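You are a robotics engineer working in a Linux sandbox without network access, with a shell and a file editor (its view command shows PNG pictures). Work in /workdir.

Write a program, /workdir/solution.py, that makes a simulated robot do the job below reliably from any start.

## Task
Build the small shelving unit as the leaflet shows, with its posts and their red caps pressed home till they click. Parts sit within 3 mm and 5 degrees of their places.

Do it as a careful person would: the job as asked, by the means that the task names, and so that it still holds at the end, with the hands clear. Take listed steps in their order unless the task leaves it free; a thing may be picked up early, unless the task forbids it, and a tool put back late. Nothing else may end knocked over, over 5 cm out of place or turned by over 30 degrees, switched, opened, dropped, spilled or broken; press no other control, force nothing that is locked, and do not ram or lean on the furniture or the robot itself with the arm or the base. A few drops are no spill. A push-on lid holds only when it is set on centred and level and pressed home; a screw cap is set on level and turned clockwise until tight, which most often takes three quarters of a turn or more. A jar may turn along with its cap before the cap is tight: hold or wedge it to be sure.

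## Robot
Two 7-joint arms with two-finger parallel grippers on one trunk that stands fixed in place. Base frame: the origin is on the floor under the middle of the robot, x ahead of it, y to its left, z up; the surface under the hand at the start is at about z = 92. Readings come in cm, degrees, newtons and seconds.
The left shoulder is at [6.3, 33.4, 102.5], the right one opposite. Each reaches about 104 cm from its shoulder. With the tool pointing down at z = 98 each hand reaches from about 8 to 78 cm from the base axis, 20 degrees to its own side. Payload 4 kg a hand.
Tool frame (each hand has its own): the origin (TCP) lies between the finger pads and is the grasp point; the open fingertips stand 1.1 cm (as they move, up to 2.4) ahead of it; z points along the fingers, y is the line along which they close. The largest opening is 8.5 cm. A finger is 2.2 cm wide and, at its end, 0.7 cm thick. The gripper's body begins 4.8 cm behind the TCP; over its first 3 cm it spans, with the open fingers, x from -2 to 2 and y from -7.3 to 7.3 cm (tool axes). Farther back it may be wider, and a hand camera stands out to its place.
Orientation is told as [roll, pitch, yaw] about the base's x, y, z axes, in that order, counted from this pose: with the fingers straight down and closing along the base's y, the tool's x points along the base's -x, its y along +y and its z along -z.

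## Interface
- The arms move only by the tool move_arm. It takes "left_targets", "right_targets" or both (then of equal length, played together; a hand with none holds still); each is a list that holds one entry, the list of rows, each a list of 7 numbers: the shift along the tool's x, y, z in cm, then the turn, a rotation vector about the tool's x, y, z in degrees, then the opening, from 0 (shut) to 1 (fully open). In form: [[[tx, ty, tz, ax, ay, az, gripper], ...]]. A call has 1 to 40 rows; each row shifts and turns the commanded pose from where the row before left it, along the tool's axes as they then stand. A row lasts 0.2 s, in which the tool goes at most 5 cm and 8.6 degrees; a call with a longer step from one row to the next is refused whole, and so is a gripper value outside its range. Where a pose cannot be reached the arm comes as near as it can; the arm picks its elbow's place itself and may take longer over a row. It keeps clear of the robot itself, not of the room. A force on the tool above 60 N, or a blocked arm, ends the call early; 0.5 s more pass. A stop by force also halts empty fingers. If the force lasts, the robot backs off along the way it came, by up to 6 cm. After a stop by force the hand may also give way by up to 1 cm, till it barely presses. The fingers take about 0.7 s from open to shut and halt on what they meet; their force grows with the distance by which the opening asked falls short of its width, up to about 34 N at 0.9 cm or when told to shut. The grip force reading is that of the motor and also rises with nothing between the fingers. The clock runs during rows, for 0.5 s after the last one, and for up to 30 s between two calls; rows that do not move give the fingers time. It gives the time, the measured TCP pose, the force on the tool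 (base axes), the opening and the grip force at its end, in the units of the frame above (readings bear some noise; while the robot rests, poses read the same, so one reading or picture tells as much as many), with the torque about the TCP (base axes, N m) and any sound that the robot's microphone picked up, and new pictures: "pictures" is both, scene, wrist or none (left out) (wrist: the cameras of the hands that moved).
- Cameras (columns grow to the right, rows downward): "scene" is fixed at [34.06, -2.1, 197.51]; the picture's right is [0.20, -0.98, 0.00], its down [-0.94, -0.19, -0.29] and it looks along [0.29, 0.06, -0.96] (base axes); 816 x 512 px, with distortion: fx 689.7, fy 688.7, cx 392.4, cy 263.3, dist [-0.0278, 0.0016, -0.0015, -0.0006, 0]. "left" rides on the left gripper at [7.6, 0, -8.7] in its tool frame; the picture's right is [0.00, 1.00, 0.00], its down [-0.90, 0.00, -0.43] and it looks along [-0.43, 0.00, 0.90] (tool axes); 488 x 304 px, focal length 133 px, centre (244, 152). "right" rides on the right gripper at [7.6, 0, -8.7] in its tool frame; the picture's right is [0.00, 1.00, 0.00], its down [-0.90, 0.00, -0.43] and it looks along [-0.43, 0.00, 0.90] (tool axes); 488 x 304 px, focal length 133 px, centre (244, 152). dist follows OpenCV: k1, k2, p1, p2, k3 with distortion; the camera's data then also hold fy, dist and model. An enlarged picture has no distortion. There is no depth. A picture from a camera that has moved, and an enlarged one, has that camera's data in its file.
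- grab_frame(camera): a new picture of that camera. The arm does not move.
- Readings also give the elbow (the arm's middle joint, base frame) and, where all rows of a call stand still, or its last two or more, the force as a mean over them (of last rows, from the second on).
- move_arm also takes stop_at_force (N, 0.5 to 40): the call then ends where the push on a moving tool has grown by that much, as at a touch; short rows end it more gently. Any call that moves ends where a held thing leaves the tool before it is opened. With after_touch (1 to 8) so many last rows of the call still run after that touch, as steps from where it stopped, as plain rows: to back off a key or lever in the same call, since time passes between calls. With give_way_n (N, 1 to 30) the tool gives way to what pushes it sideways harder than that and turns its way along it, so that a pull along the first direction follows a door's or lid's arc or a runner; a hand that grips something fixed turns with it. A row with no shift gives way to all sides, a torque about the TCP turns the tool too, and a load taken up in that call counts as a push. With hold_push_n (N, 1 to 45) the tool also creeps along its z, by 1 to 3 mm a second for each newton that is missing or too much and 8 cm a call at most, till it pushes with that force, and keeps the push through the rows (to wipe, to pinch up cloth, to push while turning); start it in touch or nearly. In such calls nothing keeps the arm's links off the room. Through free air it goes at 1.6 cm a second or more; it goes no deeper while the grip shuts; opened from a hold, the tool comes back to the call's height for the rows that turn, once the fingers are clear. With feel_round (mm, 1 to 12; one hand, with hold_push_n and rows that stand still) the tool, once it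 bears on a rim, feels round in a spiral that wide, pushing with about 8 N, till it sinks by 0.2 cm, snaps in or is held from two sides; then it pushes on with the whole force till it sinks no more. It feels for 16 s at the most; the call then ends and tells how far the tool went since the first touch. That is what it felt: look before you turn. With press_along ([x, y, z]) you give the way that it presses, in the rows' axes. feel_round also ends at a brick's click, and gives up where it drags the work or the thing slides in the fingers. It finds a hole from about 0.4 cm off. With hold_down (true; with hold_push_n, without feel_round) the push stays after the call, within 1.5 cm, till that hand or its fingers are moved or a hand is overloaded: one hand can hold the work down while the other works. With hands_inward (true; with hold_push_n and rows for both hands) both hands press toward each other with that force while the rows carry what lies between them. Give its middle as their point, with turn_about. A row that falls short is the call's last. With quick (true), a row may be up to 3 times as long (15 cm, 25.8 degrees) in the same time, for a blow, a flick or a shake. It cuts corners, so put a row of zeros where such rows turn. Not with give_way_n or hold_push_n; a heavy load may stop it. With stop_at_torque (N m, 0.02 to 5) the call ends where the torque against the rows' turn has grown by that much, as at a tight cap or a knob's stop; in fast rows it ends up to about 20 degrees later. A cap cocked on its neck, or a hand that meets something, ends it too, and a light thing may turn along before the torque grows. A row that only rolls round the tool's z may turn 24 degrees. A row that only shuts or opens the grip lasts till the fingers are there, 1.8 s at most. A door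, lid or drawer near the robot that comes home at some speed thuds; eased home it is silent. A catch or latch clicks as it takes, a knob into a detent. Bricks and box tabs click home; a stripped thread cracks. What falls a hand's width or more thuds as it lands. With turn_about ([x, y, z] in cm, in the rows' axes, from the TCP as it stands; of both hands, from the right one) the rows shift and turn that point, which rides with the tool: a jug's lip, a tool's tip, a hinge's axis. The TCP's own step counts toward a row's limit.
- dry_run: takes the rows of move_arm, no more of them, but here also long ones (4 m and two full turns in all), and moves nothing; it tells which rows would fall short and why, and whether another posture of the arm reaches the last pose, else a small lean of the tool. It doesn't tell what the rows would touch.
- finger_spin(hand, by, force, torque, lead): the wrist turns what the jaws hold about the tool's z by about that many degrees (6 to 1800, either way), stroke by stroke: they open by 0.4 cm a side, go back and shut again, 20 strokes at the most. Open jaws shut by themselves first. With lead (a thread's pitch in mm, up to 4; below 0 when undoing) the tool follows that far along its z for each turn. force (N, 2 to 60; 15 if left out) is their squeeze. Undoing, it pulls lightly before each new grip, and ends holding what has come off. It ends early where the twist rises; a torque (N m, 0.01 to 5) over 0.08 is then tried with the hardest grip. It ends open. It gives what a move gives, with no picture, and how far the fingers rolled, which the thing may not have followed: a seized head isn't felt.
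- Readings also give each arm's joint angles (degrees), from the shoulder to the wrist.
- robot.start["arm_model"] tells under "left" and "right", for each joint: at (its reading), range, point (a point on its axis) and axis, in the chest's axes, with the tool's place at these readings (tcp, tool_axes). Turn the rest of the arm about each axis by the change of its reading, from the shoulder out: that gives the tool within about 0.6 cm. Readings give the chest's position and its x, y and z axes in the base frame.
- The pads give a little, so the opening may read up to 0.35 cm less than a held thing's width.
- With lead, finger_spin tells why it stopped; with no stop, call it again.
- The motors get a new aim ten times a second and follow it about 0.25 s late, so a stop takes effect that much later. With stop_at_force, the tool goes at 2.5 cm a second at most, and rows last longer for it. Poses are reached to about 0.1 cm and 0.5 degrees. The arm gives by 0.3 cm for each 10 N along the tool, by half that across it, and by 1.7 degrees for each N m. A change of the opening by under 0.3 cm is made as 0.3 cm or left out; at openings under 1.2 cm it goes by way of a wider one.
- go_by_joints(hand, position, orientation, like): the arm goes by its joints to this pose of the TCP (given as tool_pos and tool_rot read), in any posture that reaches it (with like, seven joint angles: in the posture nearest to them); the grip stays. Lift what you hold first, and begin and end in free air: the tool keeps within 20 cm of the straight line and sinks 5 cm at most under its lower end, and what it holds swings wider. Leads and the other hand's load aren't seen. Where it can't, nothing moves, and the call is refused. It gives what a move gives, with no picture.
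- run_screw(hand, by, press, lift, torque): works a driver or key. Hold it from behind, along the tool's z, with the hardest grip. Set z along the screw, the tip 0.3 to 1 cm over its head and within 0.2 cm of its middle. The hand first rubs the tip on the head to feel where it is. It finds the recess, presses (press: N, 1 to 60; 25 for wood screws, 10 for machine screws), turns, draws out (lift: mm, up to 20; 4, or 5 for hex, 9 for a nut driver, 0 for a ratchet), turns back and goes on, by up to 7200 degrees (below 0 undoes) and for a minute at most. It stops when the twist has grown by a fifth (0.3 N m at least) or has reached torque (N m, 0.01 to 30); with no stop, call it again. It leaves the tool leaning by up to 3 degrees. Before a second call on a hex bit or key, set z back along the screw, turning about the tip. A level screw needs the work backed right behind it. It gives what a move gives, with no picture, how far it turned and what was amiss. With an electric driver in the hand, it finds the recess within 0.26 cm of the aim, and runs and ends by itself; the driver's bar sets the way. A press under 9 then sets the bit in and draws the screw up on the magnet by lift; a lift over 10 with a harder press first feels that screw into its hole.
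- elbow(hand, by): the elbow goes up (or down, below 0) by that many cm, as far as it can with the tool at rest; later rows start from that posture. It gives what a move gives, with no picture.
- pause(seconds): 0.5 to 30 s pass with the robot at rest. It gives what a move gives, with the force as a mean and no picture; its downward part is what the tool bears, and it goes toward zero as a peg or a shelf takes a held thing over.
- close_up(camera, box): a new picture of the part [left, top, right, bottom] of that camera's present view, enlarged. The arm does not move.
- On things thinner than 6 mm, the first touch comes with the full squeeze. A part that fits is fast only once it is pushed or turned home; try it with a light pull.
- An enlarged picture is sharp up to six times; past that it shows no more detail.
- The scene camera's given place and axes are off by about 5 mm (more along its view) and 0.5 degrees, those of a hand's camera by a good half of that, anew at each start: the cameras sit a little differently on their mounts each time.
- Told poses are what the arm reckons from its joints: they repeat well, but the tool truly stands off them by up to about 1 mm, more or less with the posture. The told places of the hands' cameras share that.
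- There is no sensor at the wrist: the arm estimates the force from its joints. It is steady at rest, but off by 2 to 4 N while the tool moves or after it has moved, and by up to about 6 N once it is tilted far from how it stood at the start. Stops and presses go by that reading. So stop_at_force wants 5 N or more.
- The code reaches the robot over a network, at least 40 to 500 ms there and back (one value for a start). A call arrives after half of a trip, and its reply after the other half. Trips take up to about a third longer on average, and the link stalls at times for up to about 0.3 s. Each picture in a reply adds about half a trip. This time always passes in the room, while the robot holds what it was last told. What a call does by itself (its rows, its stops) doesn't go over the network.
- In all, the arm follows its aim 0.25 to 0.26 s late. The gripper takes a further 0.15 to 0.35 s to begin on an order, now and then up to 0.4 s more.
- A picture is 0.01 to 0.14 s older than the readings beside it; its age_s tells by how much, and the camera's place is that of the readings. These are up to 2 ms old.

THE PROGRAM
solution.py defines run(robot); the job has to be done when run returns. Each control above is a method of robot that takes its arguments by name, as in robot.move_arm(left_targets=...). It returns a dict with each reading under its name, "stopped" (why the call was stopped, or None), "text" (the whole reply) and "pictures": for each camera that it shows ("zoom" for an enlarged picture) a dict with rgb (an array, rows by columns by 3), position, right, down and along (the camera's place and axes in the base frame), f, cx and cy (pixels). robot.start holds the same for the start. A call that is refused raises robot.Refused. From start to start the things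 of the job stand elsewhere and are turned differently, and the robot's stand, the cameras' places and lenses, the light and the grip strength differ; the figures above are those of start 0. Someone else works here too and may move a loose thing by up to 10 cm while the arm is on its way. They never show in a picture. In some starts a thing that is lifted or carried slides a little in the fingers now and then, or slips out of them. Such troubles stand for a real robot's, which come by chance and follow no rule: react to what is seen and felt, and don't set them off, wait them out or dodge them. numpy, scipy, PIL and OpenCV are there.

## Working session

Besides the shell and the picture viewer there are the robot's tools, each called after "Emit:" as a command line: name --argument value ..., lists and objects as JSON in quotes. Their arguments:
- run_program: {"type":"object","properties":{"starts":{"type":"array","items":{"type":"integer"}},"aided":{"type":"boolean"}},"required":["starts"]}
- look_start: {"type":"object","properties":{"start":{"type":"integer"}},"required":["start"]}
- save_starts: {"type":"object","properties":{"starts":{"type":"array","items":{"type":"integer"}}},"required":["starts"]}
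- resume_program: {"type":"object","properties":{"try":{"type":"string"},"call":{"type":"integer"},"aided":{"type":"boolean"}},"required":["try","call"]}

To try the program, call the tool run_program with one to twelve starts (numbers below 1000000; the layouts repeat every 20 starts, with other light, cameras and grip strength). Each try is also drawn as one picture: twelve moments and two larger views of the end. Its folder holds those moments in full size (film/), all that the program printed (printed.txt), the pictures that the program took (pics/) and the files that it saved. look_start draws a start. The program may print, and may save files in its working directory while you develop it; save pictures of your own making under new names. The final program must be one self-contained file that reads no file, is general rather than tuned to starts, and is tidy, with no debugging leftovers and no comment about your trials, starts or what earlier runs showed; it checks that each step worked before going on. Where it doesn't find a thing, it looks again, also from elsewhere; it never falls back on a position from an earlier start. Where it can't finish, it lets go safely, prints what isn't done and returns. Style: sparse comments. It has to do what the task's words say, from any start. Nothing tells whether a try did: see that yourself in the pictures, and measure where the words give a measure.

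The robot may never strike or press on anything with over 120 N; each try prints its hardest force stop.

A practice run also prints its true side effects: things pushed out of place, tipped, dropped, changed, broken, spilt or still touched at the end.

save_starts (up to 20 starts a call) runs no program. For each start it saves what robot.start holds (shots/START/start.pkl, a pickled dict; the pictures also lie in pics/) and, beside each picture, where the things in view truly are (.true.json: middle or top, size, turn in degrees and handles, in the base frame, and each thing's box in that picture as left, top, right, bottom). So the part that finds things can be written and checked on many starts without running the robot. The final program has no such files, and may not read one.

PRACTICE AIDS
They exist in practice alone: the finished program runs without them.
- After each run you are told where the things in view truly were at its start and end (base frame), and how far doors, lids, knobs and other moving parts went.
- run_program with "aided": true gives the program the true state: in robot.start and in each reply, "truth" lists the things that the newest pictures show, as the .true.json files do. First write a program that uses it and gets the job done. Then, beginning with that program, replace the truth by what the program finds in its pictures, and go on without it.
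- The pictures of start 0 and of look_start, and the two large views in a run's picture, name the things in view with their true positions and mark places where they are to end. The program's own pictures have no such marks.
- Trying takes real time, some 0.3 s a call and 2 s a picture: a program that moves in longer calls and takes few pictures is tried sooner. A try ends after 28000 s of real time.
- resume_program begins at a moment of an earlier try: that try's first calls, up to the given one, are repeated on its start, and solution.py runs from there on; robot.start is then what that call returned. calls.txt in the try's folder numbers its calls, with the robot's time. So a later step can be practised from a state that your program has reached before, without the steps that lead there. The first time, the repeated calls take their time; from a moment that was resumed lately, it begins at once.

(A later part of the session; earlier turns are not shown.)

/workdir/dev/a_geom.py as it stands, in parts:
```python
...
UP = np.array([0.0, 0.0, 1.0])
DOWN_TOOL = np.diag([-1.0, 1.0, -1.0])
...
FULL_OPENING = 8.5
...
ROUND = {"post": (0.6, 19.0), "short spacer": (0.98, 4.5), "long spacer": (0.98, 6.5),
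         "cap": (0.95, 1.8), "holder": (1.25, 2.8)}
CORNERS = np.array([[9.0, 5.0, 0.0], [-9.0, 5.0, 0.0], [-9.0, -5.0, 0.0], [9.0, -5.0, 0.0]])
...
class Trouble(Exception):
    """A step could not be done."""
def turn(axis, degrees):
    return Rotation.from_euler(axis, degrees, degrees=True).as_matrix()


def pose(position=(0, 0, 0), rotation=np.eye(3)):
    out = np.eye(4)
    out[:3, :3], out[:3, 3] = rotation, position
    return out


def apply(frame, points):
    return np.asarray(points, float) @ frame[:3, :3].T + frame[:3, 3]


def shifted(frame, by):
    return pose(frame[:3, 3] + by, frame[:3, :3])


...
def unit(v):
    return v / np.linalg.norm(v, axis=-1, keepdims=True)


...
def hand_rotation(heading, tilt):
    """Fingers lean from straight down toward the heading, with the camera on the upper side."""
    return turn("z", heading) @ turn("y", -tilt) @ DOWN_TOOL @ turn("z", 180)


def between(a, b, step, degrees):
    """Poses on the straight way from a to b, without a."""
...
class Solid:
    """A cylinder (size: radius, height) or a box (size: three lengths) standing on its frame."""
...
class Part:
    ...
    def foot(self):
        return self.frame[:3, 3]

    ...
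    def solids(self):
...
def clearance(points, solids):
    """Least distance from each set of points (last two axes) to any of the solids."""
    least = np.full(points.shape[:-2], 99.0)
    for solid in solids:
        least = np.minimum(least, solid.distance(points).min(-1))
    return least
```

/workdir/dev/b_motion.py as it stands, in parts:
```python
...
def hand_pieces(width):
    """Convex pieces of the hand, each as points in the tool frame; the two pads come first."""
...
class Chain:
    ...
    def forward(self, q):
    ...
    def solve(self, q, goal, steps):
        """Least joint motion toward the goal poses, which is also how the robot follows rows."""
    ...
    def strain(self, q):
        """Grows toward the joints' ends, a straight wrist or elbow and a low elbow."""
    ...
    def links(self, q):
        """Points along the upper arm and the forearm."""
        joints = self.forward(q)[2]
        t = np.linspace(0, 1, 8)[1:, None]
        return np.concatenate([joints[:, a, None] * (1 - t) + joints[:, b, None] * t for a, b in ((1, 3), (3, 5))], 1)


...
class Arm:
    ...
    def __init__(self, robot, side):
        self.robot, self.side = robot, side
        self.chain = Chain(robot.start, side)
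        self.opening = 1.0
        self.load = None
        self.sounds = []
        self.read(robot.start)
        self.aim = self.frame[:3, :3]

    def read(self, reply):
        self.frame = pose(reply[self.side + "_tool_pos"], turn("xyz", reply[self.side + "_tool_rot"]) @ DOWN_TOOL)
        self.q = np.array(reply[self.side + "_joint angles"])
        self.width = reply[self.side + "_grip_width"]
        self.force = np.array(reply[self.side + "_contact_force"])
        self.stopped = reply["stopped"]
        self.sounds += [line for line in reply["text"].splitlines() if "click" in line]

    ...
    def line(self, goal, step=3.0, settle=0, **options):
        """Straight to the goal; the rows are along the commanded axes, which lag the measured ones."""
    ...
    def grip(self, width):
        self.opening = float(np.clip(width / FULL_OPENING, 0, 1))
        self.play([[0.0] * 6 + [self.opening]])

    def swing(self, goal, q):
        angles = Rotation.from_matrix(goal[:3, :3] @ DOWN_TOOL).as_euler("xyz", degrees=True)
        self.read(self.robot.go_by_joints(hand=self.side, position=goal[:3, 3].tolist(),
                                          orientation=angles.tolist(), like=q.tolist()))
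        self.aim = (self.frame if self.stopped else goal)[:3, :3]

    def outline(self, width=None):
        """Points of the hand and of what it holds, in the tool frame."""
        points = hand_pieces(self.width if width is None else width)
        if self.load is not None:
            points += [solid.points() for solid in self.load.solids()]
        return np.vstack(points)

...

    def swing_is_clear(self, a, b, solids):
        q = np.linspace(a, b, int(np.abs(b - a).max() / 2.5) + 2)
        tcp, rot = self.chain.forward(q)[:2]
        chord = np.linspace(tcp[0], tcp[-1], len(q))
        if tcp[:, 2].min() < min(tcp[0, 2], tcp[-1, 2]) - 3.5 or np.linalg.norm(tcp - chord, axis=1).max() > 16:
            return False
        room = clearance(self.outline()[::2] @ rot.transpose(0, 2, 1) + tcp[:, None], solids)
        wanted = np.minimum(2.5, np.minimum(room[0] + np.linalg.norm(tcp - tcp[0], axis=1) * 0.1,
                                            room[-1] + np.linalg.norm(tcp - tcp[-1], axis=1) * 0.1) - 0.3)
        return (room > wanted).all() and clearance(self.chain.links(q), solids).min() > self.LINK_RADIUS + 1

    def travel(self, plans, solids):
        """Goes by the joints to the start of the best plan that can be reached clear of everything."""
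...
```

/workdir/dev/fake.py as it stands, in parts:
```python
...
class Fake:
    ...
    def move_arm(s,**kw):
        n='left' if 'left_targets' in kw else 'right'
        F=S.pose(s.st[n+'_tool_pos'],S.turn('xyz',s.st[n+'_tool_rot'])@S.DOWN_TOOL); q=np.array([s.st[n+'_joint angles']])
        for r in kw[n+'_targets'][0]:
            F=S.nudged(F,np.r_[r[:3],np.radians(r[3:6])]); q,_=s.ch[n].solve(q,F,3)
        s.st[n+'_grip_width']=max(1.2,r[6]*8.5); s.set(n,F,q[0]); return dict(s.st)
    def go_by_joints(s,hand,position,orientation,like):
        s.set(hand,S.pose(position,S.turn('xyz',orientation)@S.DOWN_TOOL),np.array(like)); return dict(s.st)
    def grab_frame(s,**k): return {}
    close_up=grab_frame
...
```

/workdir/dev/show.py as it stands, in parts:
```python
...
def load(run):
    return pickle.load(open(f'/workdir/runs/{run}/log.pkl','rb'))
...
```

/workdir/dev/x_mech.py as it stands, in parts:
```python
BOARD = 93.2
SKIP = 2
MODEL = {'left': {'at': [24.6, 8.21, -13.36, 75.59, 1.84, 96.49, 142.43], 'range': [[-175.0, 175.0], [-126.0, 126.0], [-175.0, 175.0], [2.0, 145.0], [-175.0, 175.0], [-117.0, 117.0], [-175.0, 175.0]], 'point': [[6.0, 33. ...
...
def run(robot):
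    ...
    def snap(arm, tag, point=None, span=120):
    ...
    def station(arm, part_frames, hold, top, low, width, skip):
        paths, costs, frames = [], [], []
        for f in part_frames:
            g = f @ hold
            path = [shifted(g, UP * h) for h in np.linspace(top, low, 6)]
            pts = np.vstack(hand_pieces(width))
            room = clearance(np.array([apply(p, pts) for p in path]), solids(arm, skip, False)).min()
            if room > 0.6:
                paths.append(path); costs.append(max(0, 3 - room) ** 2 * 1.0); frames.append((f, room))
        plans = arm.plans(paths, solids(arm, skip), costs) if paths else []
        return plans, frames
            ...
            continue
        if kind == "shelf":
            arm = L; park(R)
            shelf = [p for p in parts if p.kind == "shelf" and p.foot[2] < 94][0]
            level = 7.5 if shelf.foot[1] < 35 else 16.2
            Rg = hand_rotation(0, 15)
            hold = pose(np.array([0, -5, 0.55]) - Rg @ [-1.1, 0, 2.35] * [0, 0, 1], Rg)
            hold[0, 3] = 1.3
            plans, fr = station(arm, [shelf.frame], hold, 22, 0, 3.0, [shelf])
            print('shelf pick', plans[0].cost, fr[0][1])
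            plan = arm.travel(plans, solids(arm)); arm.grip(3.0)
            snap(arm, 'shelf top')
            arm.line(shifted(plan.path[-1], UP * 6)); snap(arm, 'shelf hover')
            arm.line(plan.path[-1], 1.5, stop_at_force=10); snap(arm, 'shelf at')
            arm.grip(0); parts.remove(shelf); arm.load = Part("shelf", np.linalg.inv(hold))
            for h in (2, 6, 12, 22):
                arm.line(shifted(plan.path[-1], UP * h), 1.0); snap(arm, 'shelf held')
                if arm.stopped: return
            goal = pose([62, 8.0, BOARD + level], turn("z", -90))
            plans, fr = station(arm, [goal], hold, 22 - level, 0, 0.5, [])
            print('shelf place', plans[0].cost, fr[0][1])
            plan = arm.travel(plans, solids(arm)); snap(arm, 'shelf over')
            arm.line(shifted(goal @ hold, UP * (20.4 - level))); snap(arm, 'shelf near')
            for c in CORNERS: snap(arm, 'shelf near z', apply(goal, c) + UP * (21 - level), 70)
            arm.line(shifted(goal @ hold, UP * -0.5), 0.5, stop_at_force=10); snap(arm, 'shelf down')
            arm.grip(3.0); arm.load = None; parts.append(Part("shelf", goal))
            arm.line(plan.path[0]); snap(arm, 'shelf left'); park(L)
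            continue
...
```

```bash
cd /workdir; python3 - <<'EOF'
s=open('dev/x_mech.py').read()
a=s.index("            plans, fr = station(arm, [shelf.frame]"); b=s.index("            goal = pose([62, 8.0")
s=s[:a]+'''            while True:
                plans, fr = station(arm, [shelf.frame], hold, 22, 0, 2.5, [shelf])
                plan = arm.travel(plans, solids(arm)); arm.grip(2.5)
                snap(arm, 'shelf top')
                arm.line(shifted(plan.path[-1], UP * 6)); snap(arm, 'shelf hover')
                arm.line(plan.path[-1], 1.5); snap(arm, 'shelf at')
                arm.grip(0)
                arm.line(plan.path[0], settle=4); lost = arm.stopped
                if not lost: break
                arm.grip(2.5); arm.line(plan.path[0])
                t = min([t for t in snap(arm, 'lost')["truth"] if t["name"] == "basket shelf"], key=lambda t: np.linalg.norm(t["centre"] - shelf.middle))
                shelf.frame = pose([*t["centre"][:2], 93.2], turn("z", t["yaw"])); print('lost', t)
            parts.remove(shelf); arm.load = Part("shelf", np.linalg.inv(hold)); snap(arm, 'shelf held')
'''+s[b:]
s=s.replace("if room > 0.6","if room > 0.3")
open('dev/x_mech.py','w').write(s)
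EOF
cat dev/a_geom.py dev/b_motion.py dev/x_mech.py dev/z_log.py > solution.py
```

```text
(no output)
```

Emit:
resume_program --try "004_start6" --call 168 --aided true

```text
start 6: the program crashed; ended at 360 s after 13 calls; force stops 0; side effects: small rack shelf is still touched; picture: runs/008_start6/film.png
truly, at the start (base frame, cm): short spacer middle [59.5, -11.0, 95.4], turned -90.0 degrees; short spacer middle [59.5, -17.2, 95.4], turned -90.0 degrees; short spacer middle [59.5, -23.4, 95.4], turned -90.0 degrees; short spacer middle [59.5, -29.6, 95.4], turned -90.0 degrees; basket shelf middle [63.0, 28.1, 94.3], turned 0.0 degrees; long spacer middle [66.5, -11.0, 96.4], turned -90.0 degrees; long spacer middle [66.5, -17.2, 96.4], turned -90.0 degrees; long spacer middle [66.5, -23.4, 96.4], turned -90.0 degrees; long spacer middle [66.5, -29.6, 96.4], turned -90.0 degrees; basket shelf middle [63.0, 43.1, 94.3], turned 0.0 degrees; steel post middle [73.5, -11.0, 102.7], turned -90.0 degrees; steel post middle [73.5, -17.2, 102.7], turned -90.0 degrees; steel post middle [73.5, -23.4, 102.7], turned -90.0 degrees; steel post middle [73.5, -29.6, 102.7], turned -90.0 degrees; post cap middle [53.0, -11.0, 94.1], turned -90.0 degrees; post cap middle [53.0, -17.2, 94.1], turned -90.0 degrees
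truly, at the end (base frame, cm): short spacer middle [67.1, 17.0, 98.4], turned -150.0 degrees; short spacer middle [67.1, -1.0, 98.4], turned -31.0 degrees; short spacer middle [57.1, 17.0, 98.4], turned -51.0 degrees; short spacer middle [57.0, -1.0, 98.4], turned -61.0 degrees; basket shelf middle [85.1, 35.2, 139.5], turned 4.0 degrees; long spacer middle [66.5, -11.0, 96.4], turned -90.0 degrees; long spacer middle [66.5, -17.2, 96.4], turned -90.0 degrees; long spacer middle [66.5, -23.4, 96.4], turned -90.0 degrees; long spacer middle [66.5, -29.6, 96.4], turned -90.0 degrees; basket shelf middle [63.0, 43.1, 94.3], turned 0.0 degrees; steel post middle [67.0, 17.0, 103.5], turned -61.0 degrees; steel post middle [67.0, -1.0, 103.5], turned -70.0 degrees; steel post middle [57.0, 17.0, 103.5], turned -60.0 degrees; steel post middle [57.0, -1.0, 103.5], turned -58.0 degrees; post cap middle [53.0, -11.0, 94.1], turned -90.0 degrees; post cap middle [53.0, -17.2, 94.1], turned -90.0 degrees
keys ['stopped', 'text', 'time', 'left_tool_pos', 'left_tool_rot', 'left_contact_force', 'left_moment', 'left_grip_width', 'left_gripper_force', 'left_joint angles', 'left_elbow', 'right_tool_pos', 'right_tool_rot', 'right_contact_force', 'right_moment', 'right_grip_width', 'right_gripper_force', 'right_joint angles', 'right_elbow', "right joints allow a turn about the tool's z of", 'chest position', 'chest axes', 'truth', 'pictures', 'arm_model']
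  #1 341s go r [41.95, -39.98, 126.02] [0.1, 15.2, 179.9] F [0.5, 2.5, -1.5] w 3.01 0.0 q [27, -2, 39, 71, -1, 96, 12] dq 3  
  #2 343s go l [64.31, 23.1, 118.28] [0.1, 14.8, -179.9] F [-0.3, 1.1, -0.7] w 2.96 0.0 q [12, 30, 4, 42, 0, 93, -10] dq 2  
  #3 345s mo l [64.28, 23.14, 118.3] [0.2, 14.8, -179.9] F [-0.2, 1.4, -0.9] w 2.43 0.0 q [12, 30, 4, 42, 0, 93, -10]   
  #5 347s mo l [64.32, 23.02, 102.3] [0.1, 15.1, -179.9] F [-0.1, 0.2, -1.1] w 2.43 0.0 q [13, 29, 3, 74, 1, 62, -11]   
  #7 349s mo l [64.33, 23.13, 96.29] [-0.4, 15.2, -180.0] F [-1.1, 0.6, -1.3] w 2.43 0.0 q [14, 32, 5, 81, 1, 53, -11]   
  #9 352s mo l [64.32, 23.12, 96.31] [-0.4, 15.2, -180.0] F [-1.9, 0.3, -1.0] w 0.4 21.7 q [14, 32, 5, 81, 1, 53, -11]   
  #10 355s mo l [64.22, 23.1, 118.31] [0.1, 15.1, 179.8] F [1.8, -0.2, -1.0] w 0.4 22.7 q [13, 30, 5, 43, 0, 92, -9]   
shelf place 4.315741247101702 1.2098812499466476
  #12 360s go l [85.45, 29.84, 140.9] [-25.6, 74.6, 170.5] F [-0.1, 0.5, -2.1] w 0.4 21.8 q [16, 32, 7, 39, 38, 43, -34] dq 1  
  #13 REFUSED go_by_joints it found no way there; nothing moved
cpu 2 pictures 4 calls 13
Traceback (most recent call last):
  File "solution.py", line 519, in run
    _run(r)
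    ~~~~^^^
  File "solution.py", line 450, in run
    plan = arm.travel(plans, solids(arm)); snap(arm, 'shelf over')
  File "solution.py", line 357, in travel
    raise Trouble(f"the {self.side} arm finds no clear way")
<run_path>.Trouble: the left arm finds no clear way
```

```bash
cd /workdir; python3 - <<'EOF'
s=open('dev/b_motion.py').read()
a=s.index("    def swing_is_clear(")
s=s[:a]+'''    def swing_is_clear(self, a, b, solids, margin):
        q = np.linspace(a, b, int(np.abs(b - a).max() / 2.5) + 2)
        tcp, rot = self.chain.forward(q)[:2]
        if np.linalg.norm(tcp - np.linspace(tcp[0], tcp[-1], len(q)), axis=1).max() > 7:
            return False
        if tcp[:, 2].min() < min(tcp[0, 2], tcp[-1, 2]) - 3:
            return False
        room = clearance(self.outline()[::2] @ rot.transpose(0, 2, 1) + tcp[:, None], solids)
        return room.min() > margin and clearance(self.chain.links(q), solids).min() > self.LINK_RADIUS + 0.5

    def route(self, plan, legs, rise, solids):
        """Stops near the straight way to the plan's start, with the joints changing evenly; None if not clear."""
        goal = plan.path[0]
        ends = np.array([apply(frame, self.outline()) for frame in (self.frame, goal)])
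        margin = min(2.0, clearance(ends, solids).min() - 1.0)
        stops, last = [], self.q
        for share in np.arange(1, legs + 1) / legs:
            frame, q = goal, plan.first
            if share < 1:
                guess = (self.q + (plan.first - self.q) * share)[None]
                position = self.frame[:3, 3] * (1 - share) + goal[:3, 3] * share
                if rise:
                    position[2] = max(self.frame[2, 3], goal[2, 3]) + rise
                frame = pose(position, self.chain.forward(guess)[1][0])
                (q,), miss = self.chain.solve(guess, frame, 12)
                if miss[0] > 0.2 or self.chain.strain(q[None])[0] > 22:
                    return None
            if not self.swing_is_clear(last, q, solids, margin):
                return None
            stops.append((frame, q))
            last = q
        return stops

    def travel(self, plans, solids):
        """Goes by the joints to the start of the best plan that can be reached clear of everything."""
        for _ in range(2):
            plans = sorted(plans, key=lambda p: p.cost + np.abs(p.first - self.q).sum() / 100)
            for group in (plans[:4], plans[4:14]):
                for (legs, rise), plan in itertools.product(((1, 0), (3, 0), (4, 2), (5, 6), (5, 12)), group):
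                    stops = self.route(plan, legs, rise, solids)
                    if stops and self.follow(stops):
                        return plan
        raise Trouble(f"the {self.side} arm finds no clear way")

    def follow(self, stops):
        try:
            for frame, q in stops:
                self.swing(frame, q)
                if self.stopped:
                    return False
        except self.robot.Refused:
            return False
        return True
'''
open('dev/b_motion.py','w').write(s)
s=open('dev/x_mech.py').read()
s=s.replace("22 - level","23 - level").replace("hold, 22, 0","hold, 23, 0")
open('dev/x_mech.py','w').write(s)
EOF
cat dev/a_geom.py dev/b_motion.py dev/x_mech.py dev/z_log.py > solution.py; sed 's/SKIP = 2/SKIP = 0/' -i solution.py; cd /tmp && python3 /workdir/dev/fake.py > /tmp/fake.txt; tail -1 /tmp/fake.txt; grep -c 'go ' /tmp/fake.txt;  cd /workdir; cat dev/a_geom.py dev/b_motion.py dev/x_mech.py dev/z_log.py > solution.py
```

```text
cpu 16 pictures 0 calls 195
46Traceback (most recent call last):
  File "/workdir/dev/fake.py", line 22, in <module>
    S.run(Fake())
    ~~~~~^^^^^^^^
  File "/workdir/solution.py", line 528, in run
    _run(r)
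    ~~~~^^^
  File "/workdir/solution.py", line 459, in run
    plan = arm.travel(plans, solids(arm)); snap(arm, 'shelf over')
  File "/workdir/solution.py", line 366, in travel
    raise Trouble(f"the {self.side} arm finds no clear way")
solution.Trouble: the left arm finds no clear way
```

Emit:
resume_program --try "004_start6" --call 168 --aided true

```text
start 6: the program ran to its end; ended at 721 s after 220 calls; force stops 0; side effects: none; picture: runs/009_start6/film.png
truly, at the start (base frame, cm): short spacer middle [59.5, -11.0, 95.4], turned -90.0 degrees; short spacer middle [59.5, -17.2, 95.4], turned -90.0 degrees; short spacer middle [59.5, -23.4, 95.4], turned -90.0 degrees; short spacer middle [59.5, -29.6, 95.4], turned -90.0 degrees; basket shelf middle [63.0, 28.1, 94.3], turned 0.0 degrees; long spacer middle [66.5, -11.0, 96.4], turned -90.0 degrees; long spacer middle [66.5, -17.2, 96.4], turned -90.0 degrees; long spacer middle [66.5, -23.4, 96.4], turned -90.0 degrees; long spacer middle [66.5, -29.6, 96.4], turned -90.0 degrees; basket shelf middle [63.0, 43.1, 94.3], turned 0.0 degrees; steel post middle [73.5, -11.0, 102.7], turned -90.0 degrees; steel post middle [73.5, -17.2, 102.7], turned -90.0 degrees; steel post middle [73.5, -23.4, 102.7], turned -90.0 degrees; steel post middle [73.5, -29.6, 102.7], turned -90.0 degrees; post cap middle [53.0, -11.0, 94.1], turned -90.0 degrees; post cap middle [53.0, -17.2, 94.1], turned -90.0 degrees
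truly, at the end (base frame, cm): short spacer middle [67.1, -1.0, 98.4], turned -31.0 degrees; short spacer middle [57.1, 17.0, 98.4], turned -51.0 degrees; short spacer middle [57.0, -1.0, 98.4], turned -61.0 degrees; basket shelf middle [62.0, 8.1, 101.8], turned -90.0 degrees; long spacer middle [67.0, -1.0, 106.1], turned 21.0 degrees; long spacer middle [57.1, 17.0, 106.1], turned -39.0 degrees; long spacer middle [57.0, -1.0, 106.1], turned -59.0 degrees; basket shelf middle [62.0, 7.9, 110.5], turned -90.0 degrees; steel post middle [67.0, 17.0, 103.5], turned -61.0 degrees; steel post middle [67.0, -1.0, 103.5], turned -70.0 degrees; steel post middle [57.0, 17.0, 103.5], turned -60.0 degrees; steel post middle [57.0, -1.0, 103.5], turned -58.0 degrees; post cap middle [67.0, 17.0, 112.7], turned -19.0 degrees; post cap middle [57.8, -23.0, 94.1], turned -64.0 degrees; post cap middle [57.0, 17.0, 112.7], turned -22.0 degrees; post cap middle [57.0, -1.0, 112.7], turned -51.0 degrees
.1, 39.9, -170.0] F [-1.4, 2.6, -0.1] w 1.89 24.7 q [62, 35, 14, 49, 19, 67, -46]   
  #193 677s mo r [56.27, 16.87, 114.73] [-0.4, 40.6, -170.2] F [0.2, 1.5, 8.8] w 1.89 24.7 q [63, 35, 15, 54, 20, 63, -48]  {'stop_at_force': 10} 
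  #194 680s mo r [56.29, 16.93, 114.05] [-1.0, 41.6, -170.6] F [-1.4, 2.2, 24.2] w 1.89 25.0 q [64, 34, 15, 57, 21, 60, -50]  {'stop_at_force': 35} ['heard: snap']
  #196 684s mo r [56.29, 16.92, 114.03] [-0.9, 41.6, -170.5] F [-0.5, 2.5, 0.0] w 2.88 0.0 q [64, 34, 15, 57, 21, 60, -50]   
  #197 685s mo r [56.29, 16.88, 116.71] [0.8, 38.2, -169.8] F [-0.8, 2.5, 0.6] w 2.88 0.0 q [61, 37, 14, 44, 18, 72, -44]   
  #199 689s go r [52.65, -29.01, 118.95] [-0.4, 40.0, 119.8] F [-0.4, 2.3, 0.3] w 2.88 0.0 q [63, 18, 48, 77, 26, 82, -79] dq 2  
  #200 690s mo r [52.63, -29.02, 118.94] [-0.3, 40.0, 119.9] F [-1.3, 1.9, 1.3] w 3.87 0.0 q [63, 18, 48, 77, 26, 82, -79]   
cap 3 pick cost 0.0 room 14.2 heading -60
  #202 693s mo r [52.7, -28.91, 101.05] [0.4, 40.1, 120.2] F [-0.7, 3.7, 0.5] w 3.87 0.1 q [63, 27, 48, 101, 24, 55, -93]   
  #204 695s mo r [52.55, -29.01, 95.9] [0.0, 39.8, 119.7] F [-0.7, 2.5, 0.6] w 3.87 0.0 q [62, 32, 47, 106, 23, 47, -97]   
  #206 697s mo r [52.57, -28.99, 95.94] [0.0, 39.7, 119.7] F [-0.7, 2.5, 0.7] w 1.89 25.0 q [62, 32, 46, 106, 23, 47, -96]   
  #208 700s mo r [52.57, -28.96, 119.0] [0.0, 40.2, 120.3] F [-0.3, 2.7, -0.6] w 1.89 24.9 q [63, 18, 48, 77, 26, 82, -79]   
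  #209 703s go r [56.33, -0.73, 119.0] [0.0, 39.9, 159.9] F [-1.1, 2.7, -0.3] w 1.89 24.7 q [63, 27, 22, 59, 26, 78, -66] dq 1  
cap 3 place cost 0.0 room 6.9 heading -20
  #211 705s mo r [56.36, -0.74, 116.51] [0.0, 40.0, 159.9] F [-2.0, 3.6, 0.8] w 1.89 24.4 q [63, 27, 23, 64, 27, 74, -68]   
  #213 708s mo r [56.33, -0.75, 114.63] [-0.7, 40.4, 159.9] F [-1.3, 2.4, 2.0] w 1.89 24.7 q [64, 27, 23, 68, 28, 70, -71]  {'stop_at_force': 10} ['STOP 6 (right force on the tool changed']
  #214 711s mo r [56.31, -0.74, 114.34] [-1.1, 41.0, 159.7] F [-2.1, 2.6, 24.9] w 1.89 25.1 q [64, 26, 23, 70, 28, 69, -72]  {'stop_at_force': 35} ['heard: snap']
  #216 714s mo r [56.29, -0.74, 114.33] [-0.4, 41.1, 160.2] F [-0.4, 4.2, 2.1] w 2.88 0.0 q [65, 27, 23, 69, 28, 69, -72]   
  #217 715s mo r [56.38, -0.79, 117.2] [0.4, 39.0, 160.0] F [-1.2, 2.9, 0.7] w 2.88 0.1 q [62, 28, 22, 61, 26, 76, -67]   
  #219 721s go r [42.01, -39.96, 125.96] [-0.2, 15.2, 179.9] F [-0.5, 1.6, 1.3] w 2.88 0.2 q [47, -4, 56, 71, 0, 96, 10] dq 4  
cpu 11 pictures 89 calls 220
```

```bash
cd /workdir; python3 - <<'EOF'
s=open('dev/b_motion.py').read()
a=s.index("        self.sounds = []"); b=s.index("    def outline(")
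s=s[:a]+'''        self.clicks = 0
        self.read(robot.start)
        self.aim = self.frame

    def read(self, reply):
        self.frame = pose(reply[self.side + "_tool_pos"], turn("xyz", reply[self.side + "_tool_rot"]) @ DOWN_TOOL)
        self.q = np.array(reply[self.side + "_joint angles"])
        self.width = reply[self.side + "_grip_width"]
        self.force = np.array(reply[self.side + "_contact_force"])
        self.stopped = reply["stopped"]
        self.clicks += any(line.startswith("heard") and ("snap" in line or "click" in line)
                           for line in reply["text"].splitlines())

    def play(self, rows, **options):
        for i in range(0, len(rows), 40):
            self.read(self.robot.move_arm(**{self.side + "_targets": [rows[i:i + 40]]}, pictures="none", **options))
            if self.stopped:
                along_line = "row's line" in self.stopped
                self.aim = pose(self.frame[:3, 3], self.aim[:3, :3]) if along_line else self.frame
                break

    def line(self, goal, step=3.0, **options):
        rows = []
        for frame in between(self.aim, goal, step, 7.0):
            move = np.linalg.inv(self.aim) @ frame
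            spin = Rotation.from_matrix(move[:3, :3]).as_rotvec(degrees=True)
            rows.append([*move[:3, 3].tolist(), *spin.tolist(), self.opening])
            self.aim = frame
        self.play(rows, **options)

    def lift(self, height, step=3.0, **options):
        self.line(shifted(self.aim, UP * height), step, **options)

    def trim(self, goal, step=1.0, **options):
        """In free air: brings the measured pose, rather than the commanded one, to the goal."""
        self.line(goal @ np.linalg.inv(self.frame) @ self.aim, step, **options)

    def grip(self, width):
        self.opening = float(np.clip(width / FULL_OPENING, 0, 1))
        self.play([[0.0] * 6 + [self.opening]])

    def swing(self, goal, q):
        angles = Rotation.from_matrix(goal[:3, :3] @ DOWN_TOOL).as_euler("xyz", degrees=True)
        self.read(self.robot.go_by_joints(hand=self.side, position=goal[:3, 3].tolist(),
                                          orientation=angles.tolist(), like=q.tolist()))
        self.aim = self.frame if self.stopped else goal

'''+s[b:]
open('dev/b_motion.py','w').write(s)
EOF
cat > dev/x_stat.py <<'EOF'

BOARD = 93.2
TILT = {"post": 60, "short spacer": 60, "long spacer": 55, "cap": 40}
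NAMES = {"post": "steel post", "cap": "post cap", "shelf": "basket shelf", "short spacer": "short spacer", "long spacer": "long spacer"}
def grasp(kind):
    if kind == "shelf":
        return pose([1.3, -5, 3.05], hand_rotation(0, 15))
    R = hand_rotation(0, TILT[kind])
    if kind == "cap":
        point, pad = [0, 0, 0.75], np.array([-0.75, 0, 2.0])
    else:
        point, pad = [0, 0, {"post": 9.5, "short spacer": 3.3, "long spacer": 5.0}[kind]], np.array([0, 0, 0.6])
    return pose(point - R @ pad, R)

def run(robot):
    arms = {s: Arm(robot, s) for s in ("left", "right")}
    base = Part("base", pose([62, 8.0, BOARD], turn("z", 90)))
    ys = (-11, -17.2, -23.4, -29.6)
    parts = [Part(k, pose([x, y, BOARD])) for k, x in (("post", 73.5), ("holder", 73.5), ("long spacer", 66.5), ("short spacer", 59.5), ("cap", 53)) for y in ys]
    parts += [Part("shelf", pose([63, y, BOARD])) for y in (28.1, 43.1)] + [base]
    loose = list(parts)
    fixed = [Solid(pose([60, 0, BOARD - 10]), (300, 300, 10)), Solid(pose([77, 7.8, 93.5], turn("y", 31)), (1.5, 43, 32))]
    def solids(arm, skip=(), floor=True):
        other = arms["left" if arm.side == "right" else "right"]
        return fixed[0 if floor else 1:] + other.solids() + [s for p in parts if p not in skip for s in p.solids()]
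    def snap(arm, tag, point=None, span=120):
        robot.tag = tag
        if point is None:
            return robot.grab_frame(camera=arm.side)
        d = apply(np.linalg.inv(arm.frame), point) - [7.6, 0, -8.7]
        z = d @ [-0.43, 0, 0.9]
        u, v = 244 + 133 * d[1] / z, 152 + 133 * (d @ [-0.9, 0, -0.43]) / z
        u = np.clip(u, span * 0.8, 488 - span * 0.8); v = np.clip(v, span / 2, 304 - span / 2)
        return robot.close_up(camera=arm.side, box=[int(u - span * 0.8), int(v - span / 2), int(u + span * 0.8), int(v + span / 2)])
    def truth(o, kind, near):
        T = [t for t in o["truth"] if t["name"] == NAMES[kind]]
        return min(T, key=lambda t: np.linalg.norm(t["centre"] - near)) if T else None
    def station(arm, part_frames, hold, top, low, width, skip):
        paths, costs = [], []
        for f in part_frames:
            g = f @ hold
            path = [shifted(g, UP * h) for h in np.linspace(top, low, 6)]
            pts = np.vstack(hand_pieces(width))
            room = clearance(np.array([apply(p, pts) for p in path]), solids(arm, skip, False)).min()
            if room > 0.3:
                paths.append(path); costs.append(max(0, 3 - room) ** 2 * 1.0)
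        return arm.plans(paths, solids(arm, skip), costs) if paths else []
    def goto(arm, F):
        arm.travel(arm.plans([[F]], solids(arm)), solids(arm))
    def park(arm):
        goto(arm, pose([42, 40 * (1 if arm.side == "left" else -1), 126], hand_rotation(0, 15)))
    def view(arm, tag, point, heading, tilt, dist, span):
        Rm = hand_rotation(heading, tilt)
        sight = Rm @ unit(np.array([-0.2, 0, 1.0]))
        goto(arm, pose(np.array(point) - sight * dist - Rm @ [7.6, 0, -8.7], Rm)); snap(arm, tag, np.array(point), span)
    R, L = arms["right"], arms["left"]
    park(L); park(R)
    robot.tag = 'scene'; robot.grab_frame(camera='scene')
    for h, t in ((0, 0), (60, 30), (-10, 45), (80, 5)):
        view(R, 'calib', [62, 8, 96], h, t, 22, 150)
    view(R, 'survey', [63, -20, 96], 0, 5, 32, 170)
    view(R, 'survey', [63, -20, 99], 20, 35, 33, 170)
    park(R)
    for h, t in ((0, 0), (-60, 30), (10, 45), (-80, 5)):
        view(L, 'calib', [62, 8, 96], h, t, 22, 150)
    view(L, 'survey', [63, 35, 96], 0, 5, 30, 170)
    park(L)
    sockets = apply(base.frame, CORNERS)
    order = sorted(sockets, key=lambda s: (-round(s[0]), -s[1]))
    for stage, (kind, level) in enumerate((("post", 0.8), ("short spacer", 3.0), ("shelf", 7.5), ("long spacer", 9.7), ("shelf", 16.2), ("cap", 18.6))):
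        for k, socket in enumerate(order if kind != "shelf" else [base.foot]):
            arm = L if (k == 0 and kind not in ("post", "cap")) else R
            if arm is L: park(R)
            part = [p for p in loose if p.kind == kind][0]
            hold = grasp(kind); dia = 2 * ROUND[kind][0] if kind in ROUND else 0.5
            for attempt in range(4):
                skip = [p for p in parts if np.linalg.norm(p.foot[:2] - part.foot[:2]) < 0.5]
                plans = station(arm, [part.frame @ pose(rotation=turn("z", a)) for a in (range(-60, 61, 10) if kind != "shelf" else [0])], hold, 23, 0, dia + 2.0, skip)
                plan = arm.travel(plans, solids(arm)); arm.grip(dia + 2.0)
                moved = False
                for h, tag in ((23, 'top'), (5, 'hover'), (0, 'at')):
                    if h < 23: arm.line(shifted(plan.path[-1], UP * h), 3 if h else 1.5)
                    t = truth(snap(arm, kind + ' ' + tag, None if kind == "shelf" else part.middle, 150), kind, part.middle)
                    if t is None or np.linalg.norm(t["centre"] - part.middle) > 0.25:
                        print('EVENT moved', kind, k, tag, part.middle, t)
                        if t is None or t['tilt'] > 5: return
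                        part.frame = pose([*t["centre"][:2], BOARD], turn("z", t["yaw"] if kind == "shelf" else 0)); moved = True; arm.line(plan.path[0]); break
                if moved: continue
                arm.grip(0); skip = [part]
                arm.load = Part(kind, np.linalg.inv(hold))
                arm.line(plan.path[0])
                if not arm.stopped:
                    skip = [p for p in parts if np.linalg.norm(p.foot[:2] - socket[:2]) < 0.1 or p is part or (kind == "cap" and p.kind == "shelf")]
                    if kind == "shelf": frames = [pose(socket + UP * level, turn("z", -90))]; skip = [part]
                    else: frames = [pose(socket + UP * level, turn("z", a)) for a in range(-110, 111, 10)]
                    plans = station(arm, frames, hold, 23 - level, 0, dia + 1.0, skip)
                    try: plan = arm.travel(plans, solids(arm, [part]))
                    except Trouble as e: print('EVENT trouble', e, arm.width)
                    entry = (3.0 if kind == "post" else 19.8) - level
                    if arm.width > dia - 0.3: arm.line(shifted(plan.path[-1], UP * (entry + 1.5)))
                if arm.width < dia - 0.3:
                    arm.load = None; where = arm.frame[:3, 3].round(1); arm.grip(dia + 2); arm.line(shifted(arm.aim, UP * (122 - where[2])))
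                    t = truth(snap(arm, 'lost'), kind, part.middle); robot.grab_frame(camera='scene')
                    print('EVENT lost', kind, k, 'tool at', where, t)
                    if t is None or t['tilt'] > 5: return
                    part.frame = pose([*t["centre"][:2], BOARD], turn("z", t["yaw"] if kind == "shelf" else 0)); continue
                break
            mid = apply(arm.frame, arm.load.middle)
            t = truth(snap(arm, kind + ' near', None if kind == "shelf" else mid + (UP * 3.5 if kind == "post" else 0), 190 if kind == "post" else 90), kind, mid)
            d = np.array(t["centre"]) - mid if t else np.zeros(3)
            print('EVENT slid' if not t or np.linalg.norm(d) > 0.25 or t['tilt'] > 1 else 'held', kind, k, d.round(2), t and t['tilt'], t and t['yaw'])
            arm.line(shifted(plan.path[-1], UP * -0.6 - d * [1, 1, 0]), 0.5, stop_at_force=10)
            print('down', kind, k, round(arm.frame[2, 3] - plan.path[-1][2, 3] + d[2], 2))
            if kind in ("post", "cap"):
                c = arm.clicks
                for f in (12, 18, 24, 32):
                    arm.play([[0.0] * 6 + [arm.opening]] * 5, hold_push_n=f, press_along=(arm.aim[:3, :3].T @ -UP).tolist())
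                    if arm.clicks > c: break
                print('press', kind, k, f, arm.clicks - c, round(arm.frame[2, 3] - plan.path[-1][2, 3] + d[2], 2))
            arm.grip(dia + 1.0 if kind != "shelf" else 2.5); arm.load = None; arm.aim = arm.frame; part.frame = plan.path[-1] @ np.linalg.inv(hold); loose.remove(part)
            arm.line(plan.path[0]); snap(arm, kind + ' left', None if kind == "shelf" else socket + UP * 12, 200)
            if arm is L: park(L)
    park(R)
    robot.grab_frame(camera='scene')
EOF
cat dev/a_geom.py dev/b_motion.py dev/x_stat.py dev/z_log.py > solution.py
cat >> dev/fake.py <<'EOF'
EOF
python3 - <<'EOF'
s=open('/workdir/dev/fake.py').read()
s=s.replace("def grab_frame(s,**k): return {}","def grab_frame(s,**k): return {'truth':[]}")
open('/workdir/dev/fake.py','w').write(s)
EOF
cd /tmp && python3 /workdir/dev/fake.py | cut -c1-150 | tail -32
```

```text
  #1 0s go l [42.0, 40.0, 126.0] [0.0, 15.0, 180.0] F [0.0, 0.0, 0.0] w 8.51 0.1 q [11, -1, 25, 70, -3, 96, 13] dq 0  ['']
  #2 0s go r [42.0, -40.0, 126.0] [0.0, 15.0, 180.0] F [0.0, 0.0, 0.0] w 8.51 0.0 q [-64, 1, -50, 68, -3, 96, 13] dq 0  ['']
cpu 0 pictures 0 calls 3Traceback (most recent call last):
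  File "/workdir/dev/fake.py", line 22, in <module>
    S.run(Fake())
    ~~~~~^^^^^^^^
  File "/workdir/solution.py", line 538, in run
    _run(r)
    ~~~~^^^
  File "/workdir/solution.py", line 444, in run
    view(R, 'calib', [62, 8, 96], h, t, 22, 150)
    ~~~~^^^^^^^^^^^^^^^^^^^^^^^^^^^^^^^^^^^^^^^^
  File "/workdir/solution.py", line 439, in view
    goto(arm, pose(np.array(point) - sight * dist - Rm @ [7.6, 0, -8.7], Rm)); snap(arm, tag, np.array(point), span)
    ~~~~^^^^^^^^^^^^^^^^^^^^^^^^^^^^^^^^^^^^^^^^^^^^^^^^^^^^^^^^^^^^^^^^^^^^^
  File "/workdir/solution.py", line 433, in goto
    arm.travel(arm.plans([[F]], solids(arm)), solids(arm))
    ~~~~~~~~~~^^^^^^^^^^^^^^^^^^^^^^^^^^^^^^^^^^^^^^^^^^^^
  File "/workdir/solution.py", line 374, in travel
    raise Trouble(f"the {self.side} arm finds no clear way")
solution.Trouble: the right arm finds no clear way
```

```bash
cd /workdir; ls; ls dev runs; wc -l dev/*.py; cat dev/a_geom.py
```

```text
dev
pics
runs
shots
solution.py
start0
dev:
a_geom.py
b_motion.py
fake.py
grip.py
kin0.py
lib0.py
mont.py
show.py
vis0.py
x_mech.py
x_shelf.py
x_stat.py
z_log.py

runs:
002_start6
003_start6
004_start6
005_start8
006_start6
007_start6
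008_start6
009_start6
  146 dev/a_geom.py
  238 dev/b_motion.py
   22 dev/fake.py
   21 dev/grip.py
   32 dev/kin0.py
   47 dev/lib0.py
   12 dev/mont.py
   14 dev/show.py
   24 dev/vis0.py
  122 dev/x_mech.py
   23 dev/x_shelf.py
  124 dev/x_stat.py
   33 dev/z_log.py
  858 total
"""Builds the small shelving unit: posts, short spacers, shelf, long spacers, shelf, caps.

Lengths are in cm and angles in degrees. Poses are 4x4 matrices in the base frame; a part's
own frame has its origin in the middle of its foot and z along its axis.
"""
import itertools
from dataclasses import dataclass

import cv2
import numpy as np
from scipy import ndimage, optimize
from scipy.spatial.transform import Rotation

UP = np.array([0.0, 0.0, 1.0])
DOWN_TOOL = np.diag([-1.0, 1.0, -1.0])
TABLE_Z = 92.0
FULL_OPENING = 8.5

# The kit: radius and height of its round parts, and where the four corner tubes are.
ROUND = {"post": (0.6, 19.0), "short spacer": (0.98, 4.5), "long spacer": (0.98, 6.5),
         "cap": (0.95, 1.8), "holder": (1.25, 2.8)}
CORNERS = np.array([[9.0, 5.0, 0.0], [-9.0, 5.0, 0.0], [-9.0, -5.0, 0.0], [9.0, -5.0, 0.0]])
PLATE = np.array([22.0, 14.0, 0.8])
SOCKET_RADIUS, SOCKET_TOP = 1.13, 3.0
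SLEEVE_RADIUS, SHELF_HEIGHT = 1.08, 2.2


class Trouble(Exception):
    """A step could not be done."""


def turn(axis, degrees):
    return Rotation.from_euler(axis, degrees, degrees=True).as_matrix()


def pose(position=(0, 0, 0), rotation=np.eye(3)):
    out = np.eye(4)
    out[:3, :3], out[:3, 3] = rotation, position
    return out


def apply(frame, points):
    return np.asarray(points, float) @ frame[:3, :3].T + frame[:3, 3]


def shifted(frame, by):
    return pose(frame[:3, 3] + by, frame[:3, :3])


def nudged(frame, six):
    """The frame after a shift and a turn (radians) along its own axes."""
    return frame @ pose(six[:3], Rotation.from_rotvec(six[3:]).as_matrix())


def unit(v):
    return v / np.linalg.norm(v, axis=-1, keepdims=True)


def angle_between(a, b):
    return np.degrees(np.arccos(np.clip(unit(a) @ unit(b), -1, 1)))


def hand_rotation(heading, tilt):
    """Fingers lean from straight down toward the heading, with the camera on the upper side."""
    return turn("z", heading) @ turn("y", -tilt) @ DOWN_TOOL @ turn("z", 180)


def between(a, b, step, degrees):
    """Poses on the straight way from a to b, without a."""
    spin = Rotation.from_matrix(a[:3, :3].T @ b[:3, :3]).as_rotvec()
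    shift = b[:3, 3] - a[:3, 3]
    n = int(np.ceil(max(np.linalg.norm(shift) / step, np.degrees(np.linalg.norm(spin)) / degrees, 1e-6)))
    return [pose(a[:3, 3] + shift * t, a[:3, :3] @ Rotation.from_rotvec(spin * t).as_matrix())
            for t in np.arange(1, n + 1) / n]


def ring(radius, z, count=16):
    a = np.arange(count) * 2 * np.pi / count
    return np.stack([radius * np.cos(a), radius * np.sin(a), np.full(count, float(z))], 1)


def box_points(low, high, step=1.3):
    ticks = [np.linspace(a, b, int(np.ceil(abs(b - a) / step)) + 1) for a, b in zip(low, high)]
    return np.array(list(itertools.product(*ticks)))


@dataclass
class Solid:
    """A cylinder (size: radius, height) or a box (size: three lengths) standing on its frame."""
    frame: np.ndarray
    size: tuple

    def distance(self, points):
        p = (points - self.frame[:3, 3]) @ self.frame[:3, :3]
        axial = np.abs(p[..., 2] - self.size[-1] / 2) - self.size[-1] / 2
        if len(self.size) == 2:
            d = [np.hypot(p[..., 0], p[..., 1]) - self.size[0], axial]
        else:
            d = [np.abs(p[..., 0]) - self.size[0] / 2, np.abs(p[..., 1]) - self.size[1] / 2, axial]
        return np.sqrt(sum(np.maximum(x, 0) ** 2 for x in d)) + np.minimum(np.maximum.reduce(d), 0)

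    def points(self):
        if len(self.size) == 2:
            heights = np.linspace(0, self.size[1], int(self.size[1] / 1.5) + 2)
            return apply(self.frame, np.vstack([ring(self.size[0], z, 8) for z in heights]))
        x, y, z = self.size
        return apply(self.frame, box_points((-x / 2, -y / 2, 0), (x / 2, y / 2, z), 2.5))


@dataclass(eq=False)
class Part:
    kind: str
    frame: np.ndarray

    @property
    def height(self):
        return ROUND[self.kind][1] if self.kind in ROUND else {"shelf": SHELF_HEIGHT, "base": SOCKET_TOP}[self.kind]

    @property
    def foot(self):
        return self.frame[:3, 3]

    @property
    def axis(self):
        return self.frame[:3, 2]

    @property
    def middle(self):
        return self.foot + self.axis * self.height / 2

    def solids(self):
        if self.kind in ROUND:
            return [Solid(self.frame, ROUND[self.kind])]
        if self.kind == "base":
            body, radius = tuple(PLATE), SOCKET_RADIUS
        else:
            body, radius = (2 * CORNERS[0, 0] + 0.4, 2 * CORNERS[0, 1] + 0.4, SHELF_HEIGHT), SLEEVE_RADIUS
        return [Solid(self.frame, body)] + [Solid(self.frame @ pose(c), (radius, self.height)) for c in CORNERS]


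def clearance(points, solids):
    """Least distance from each set of points (last two axes) to any of the solids."""
    least = np.full(points.shape[:-2], 99.0)
    for solid in solids:
        least = np.minimum(least, solid.distance(points).min(-1))
    return least
```

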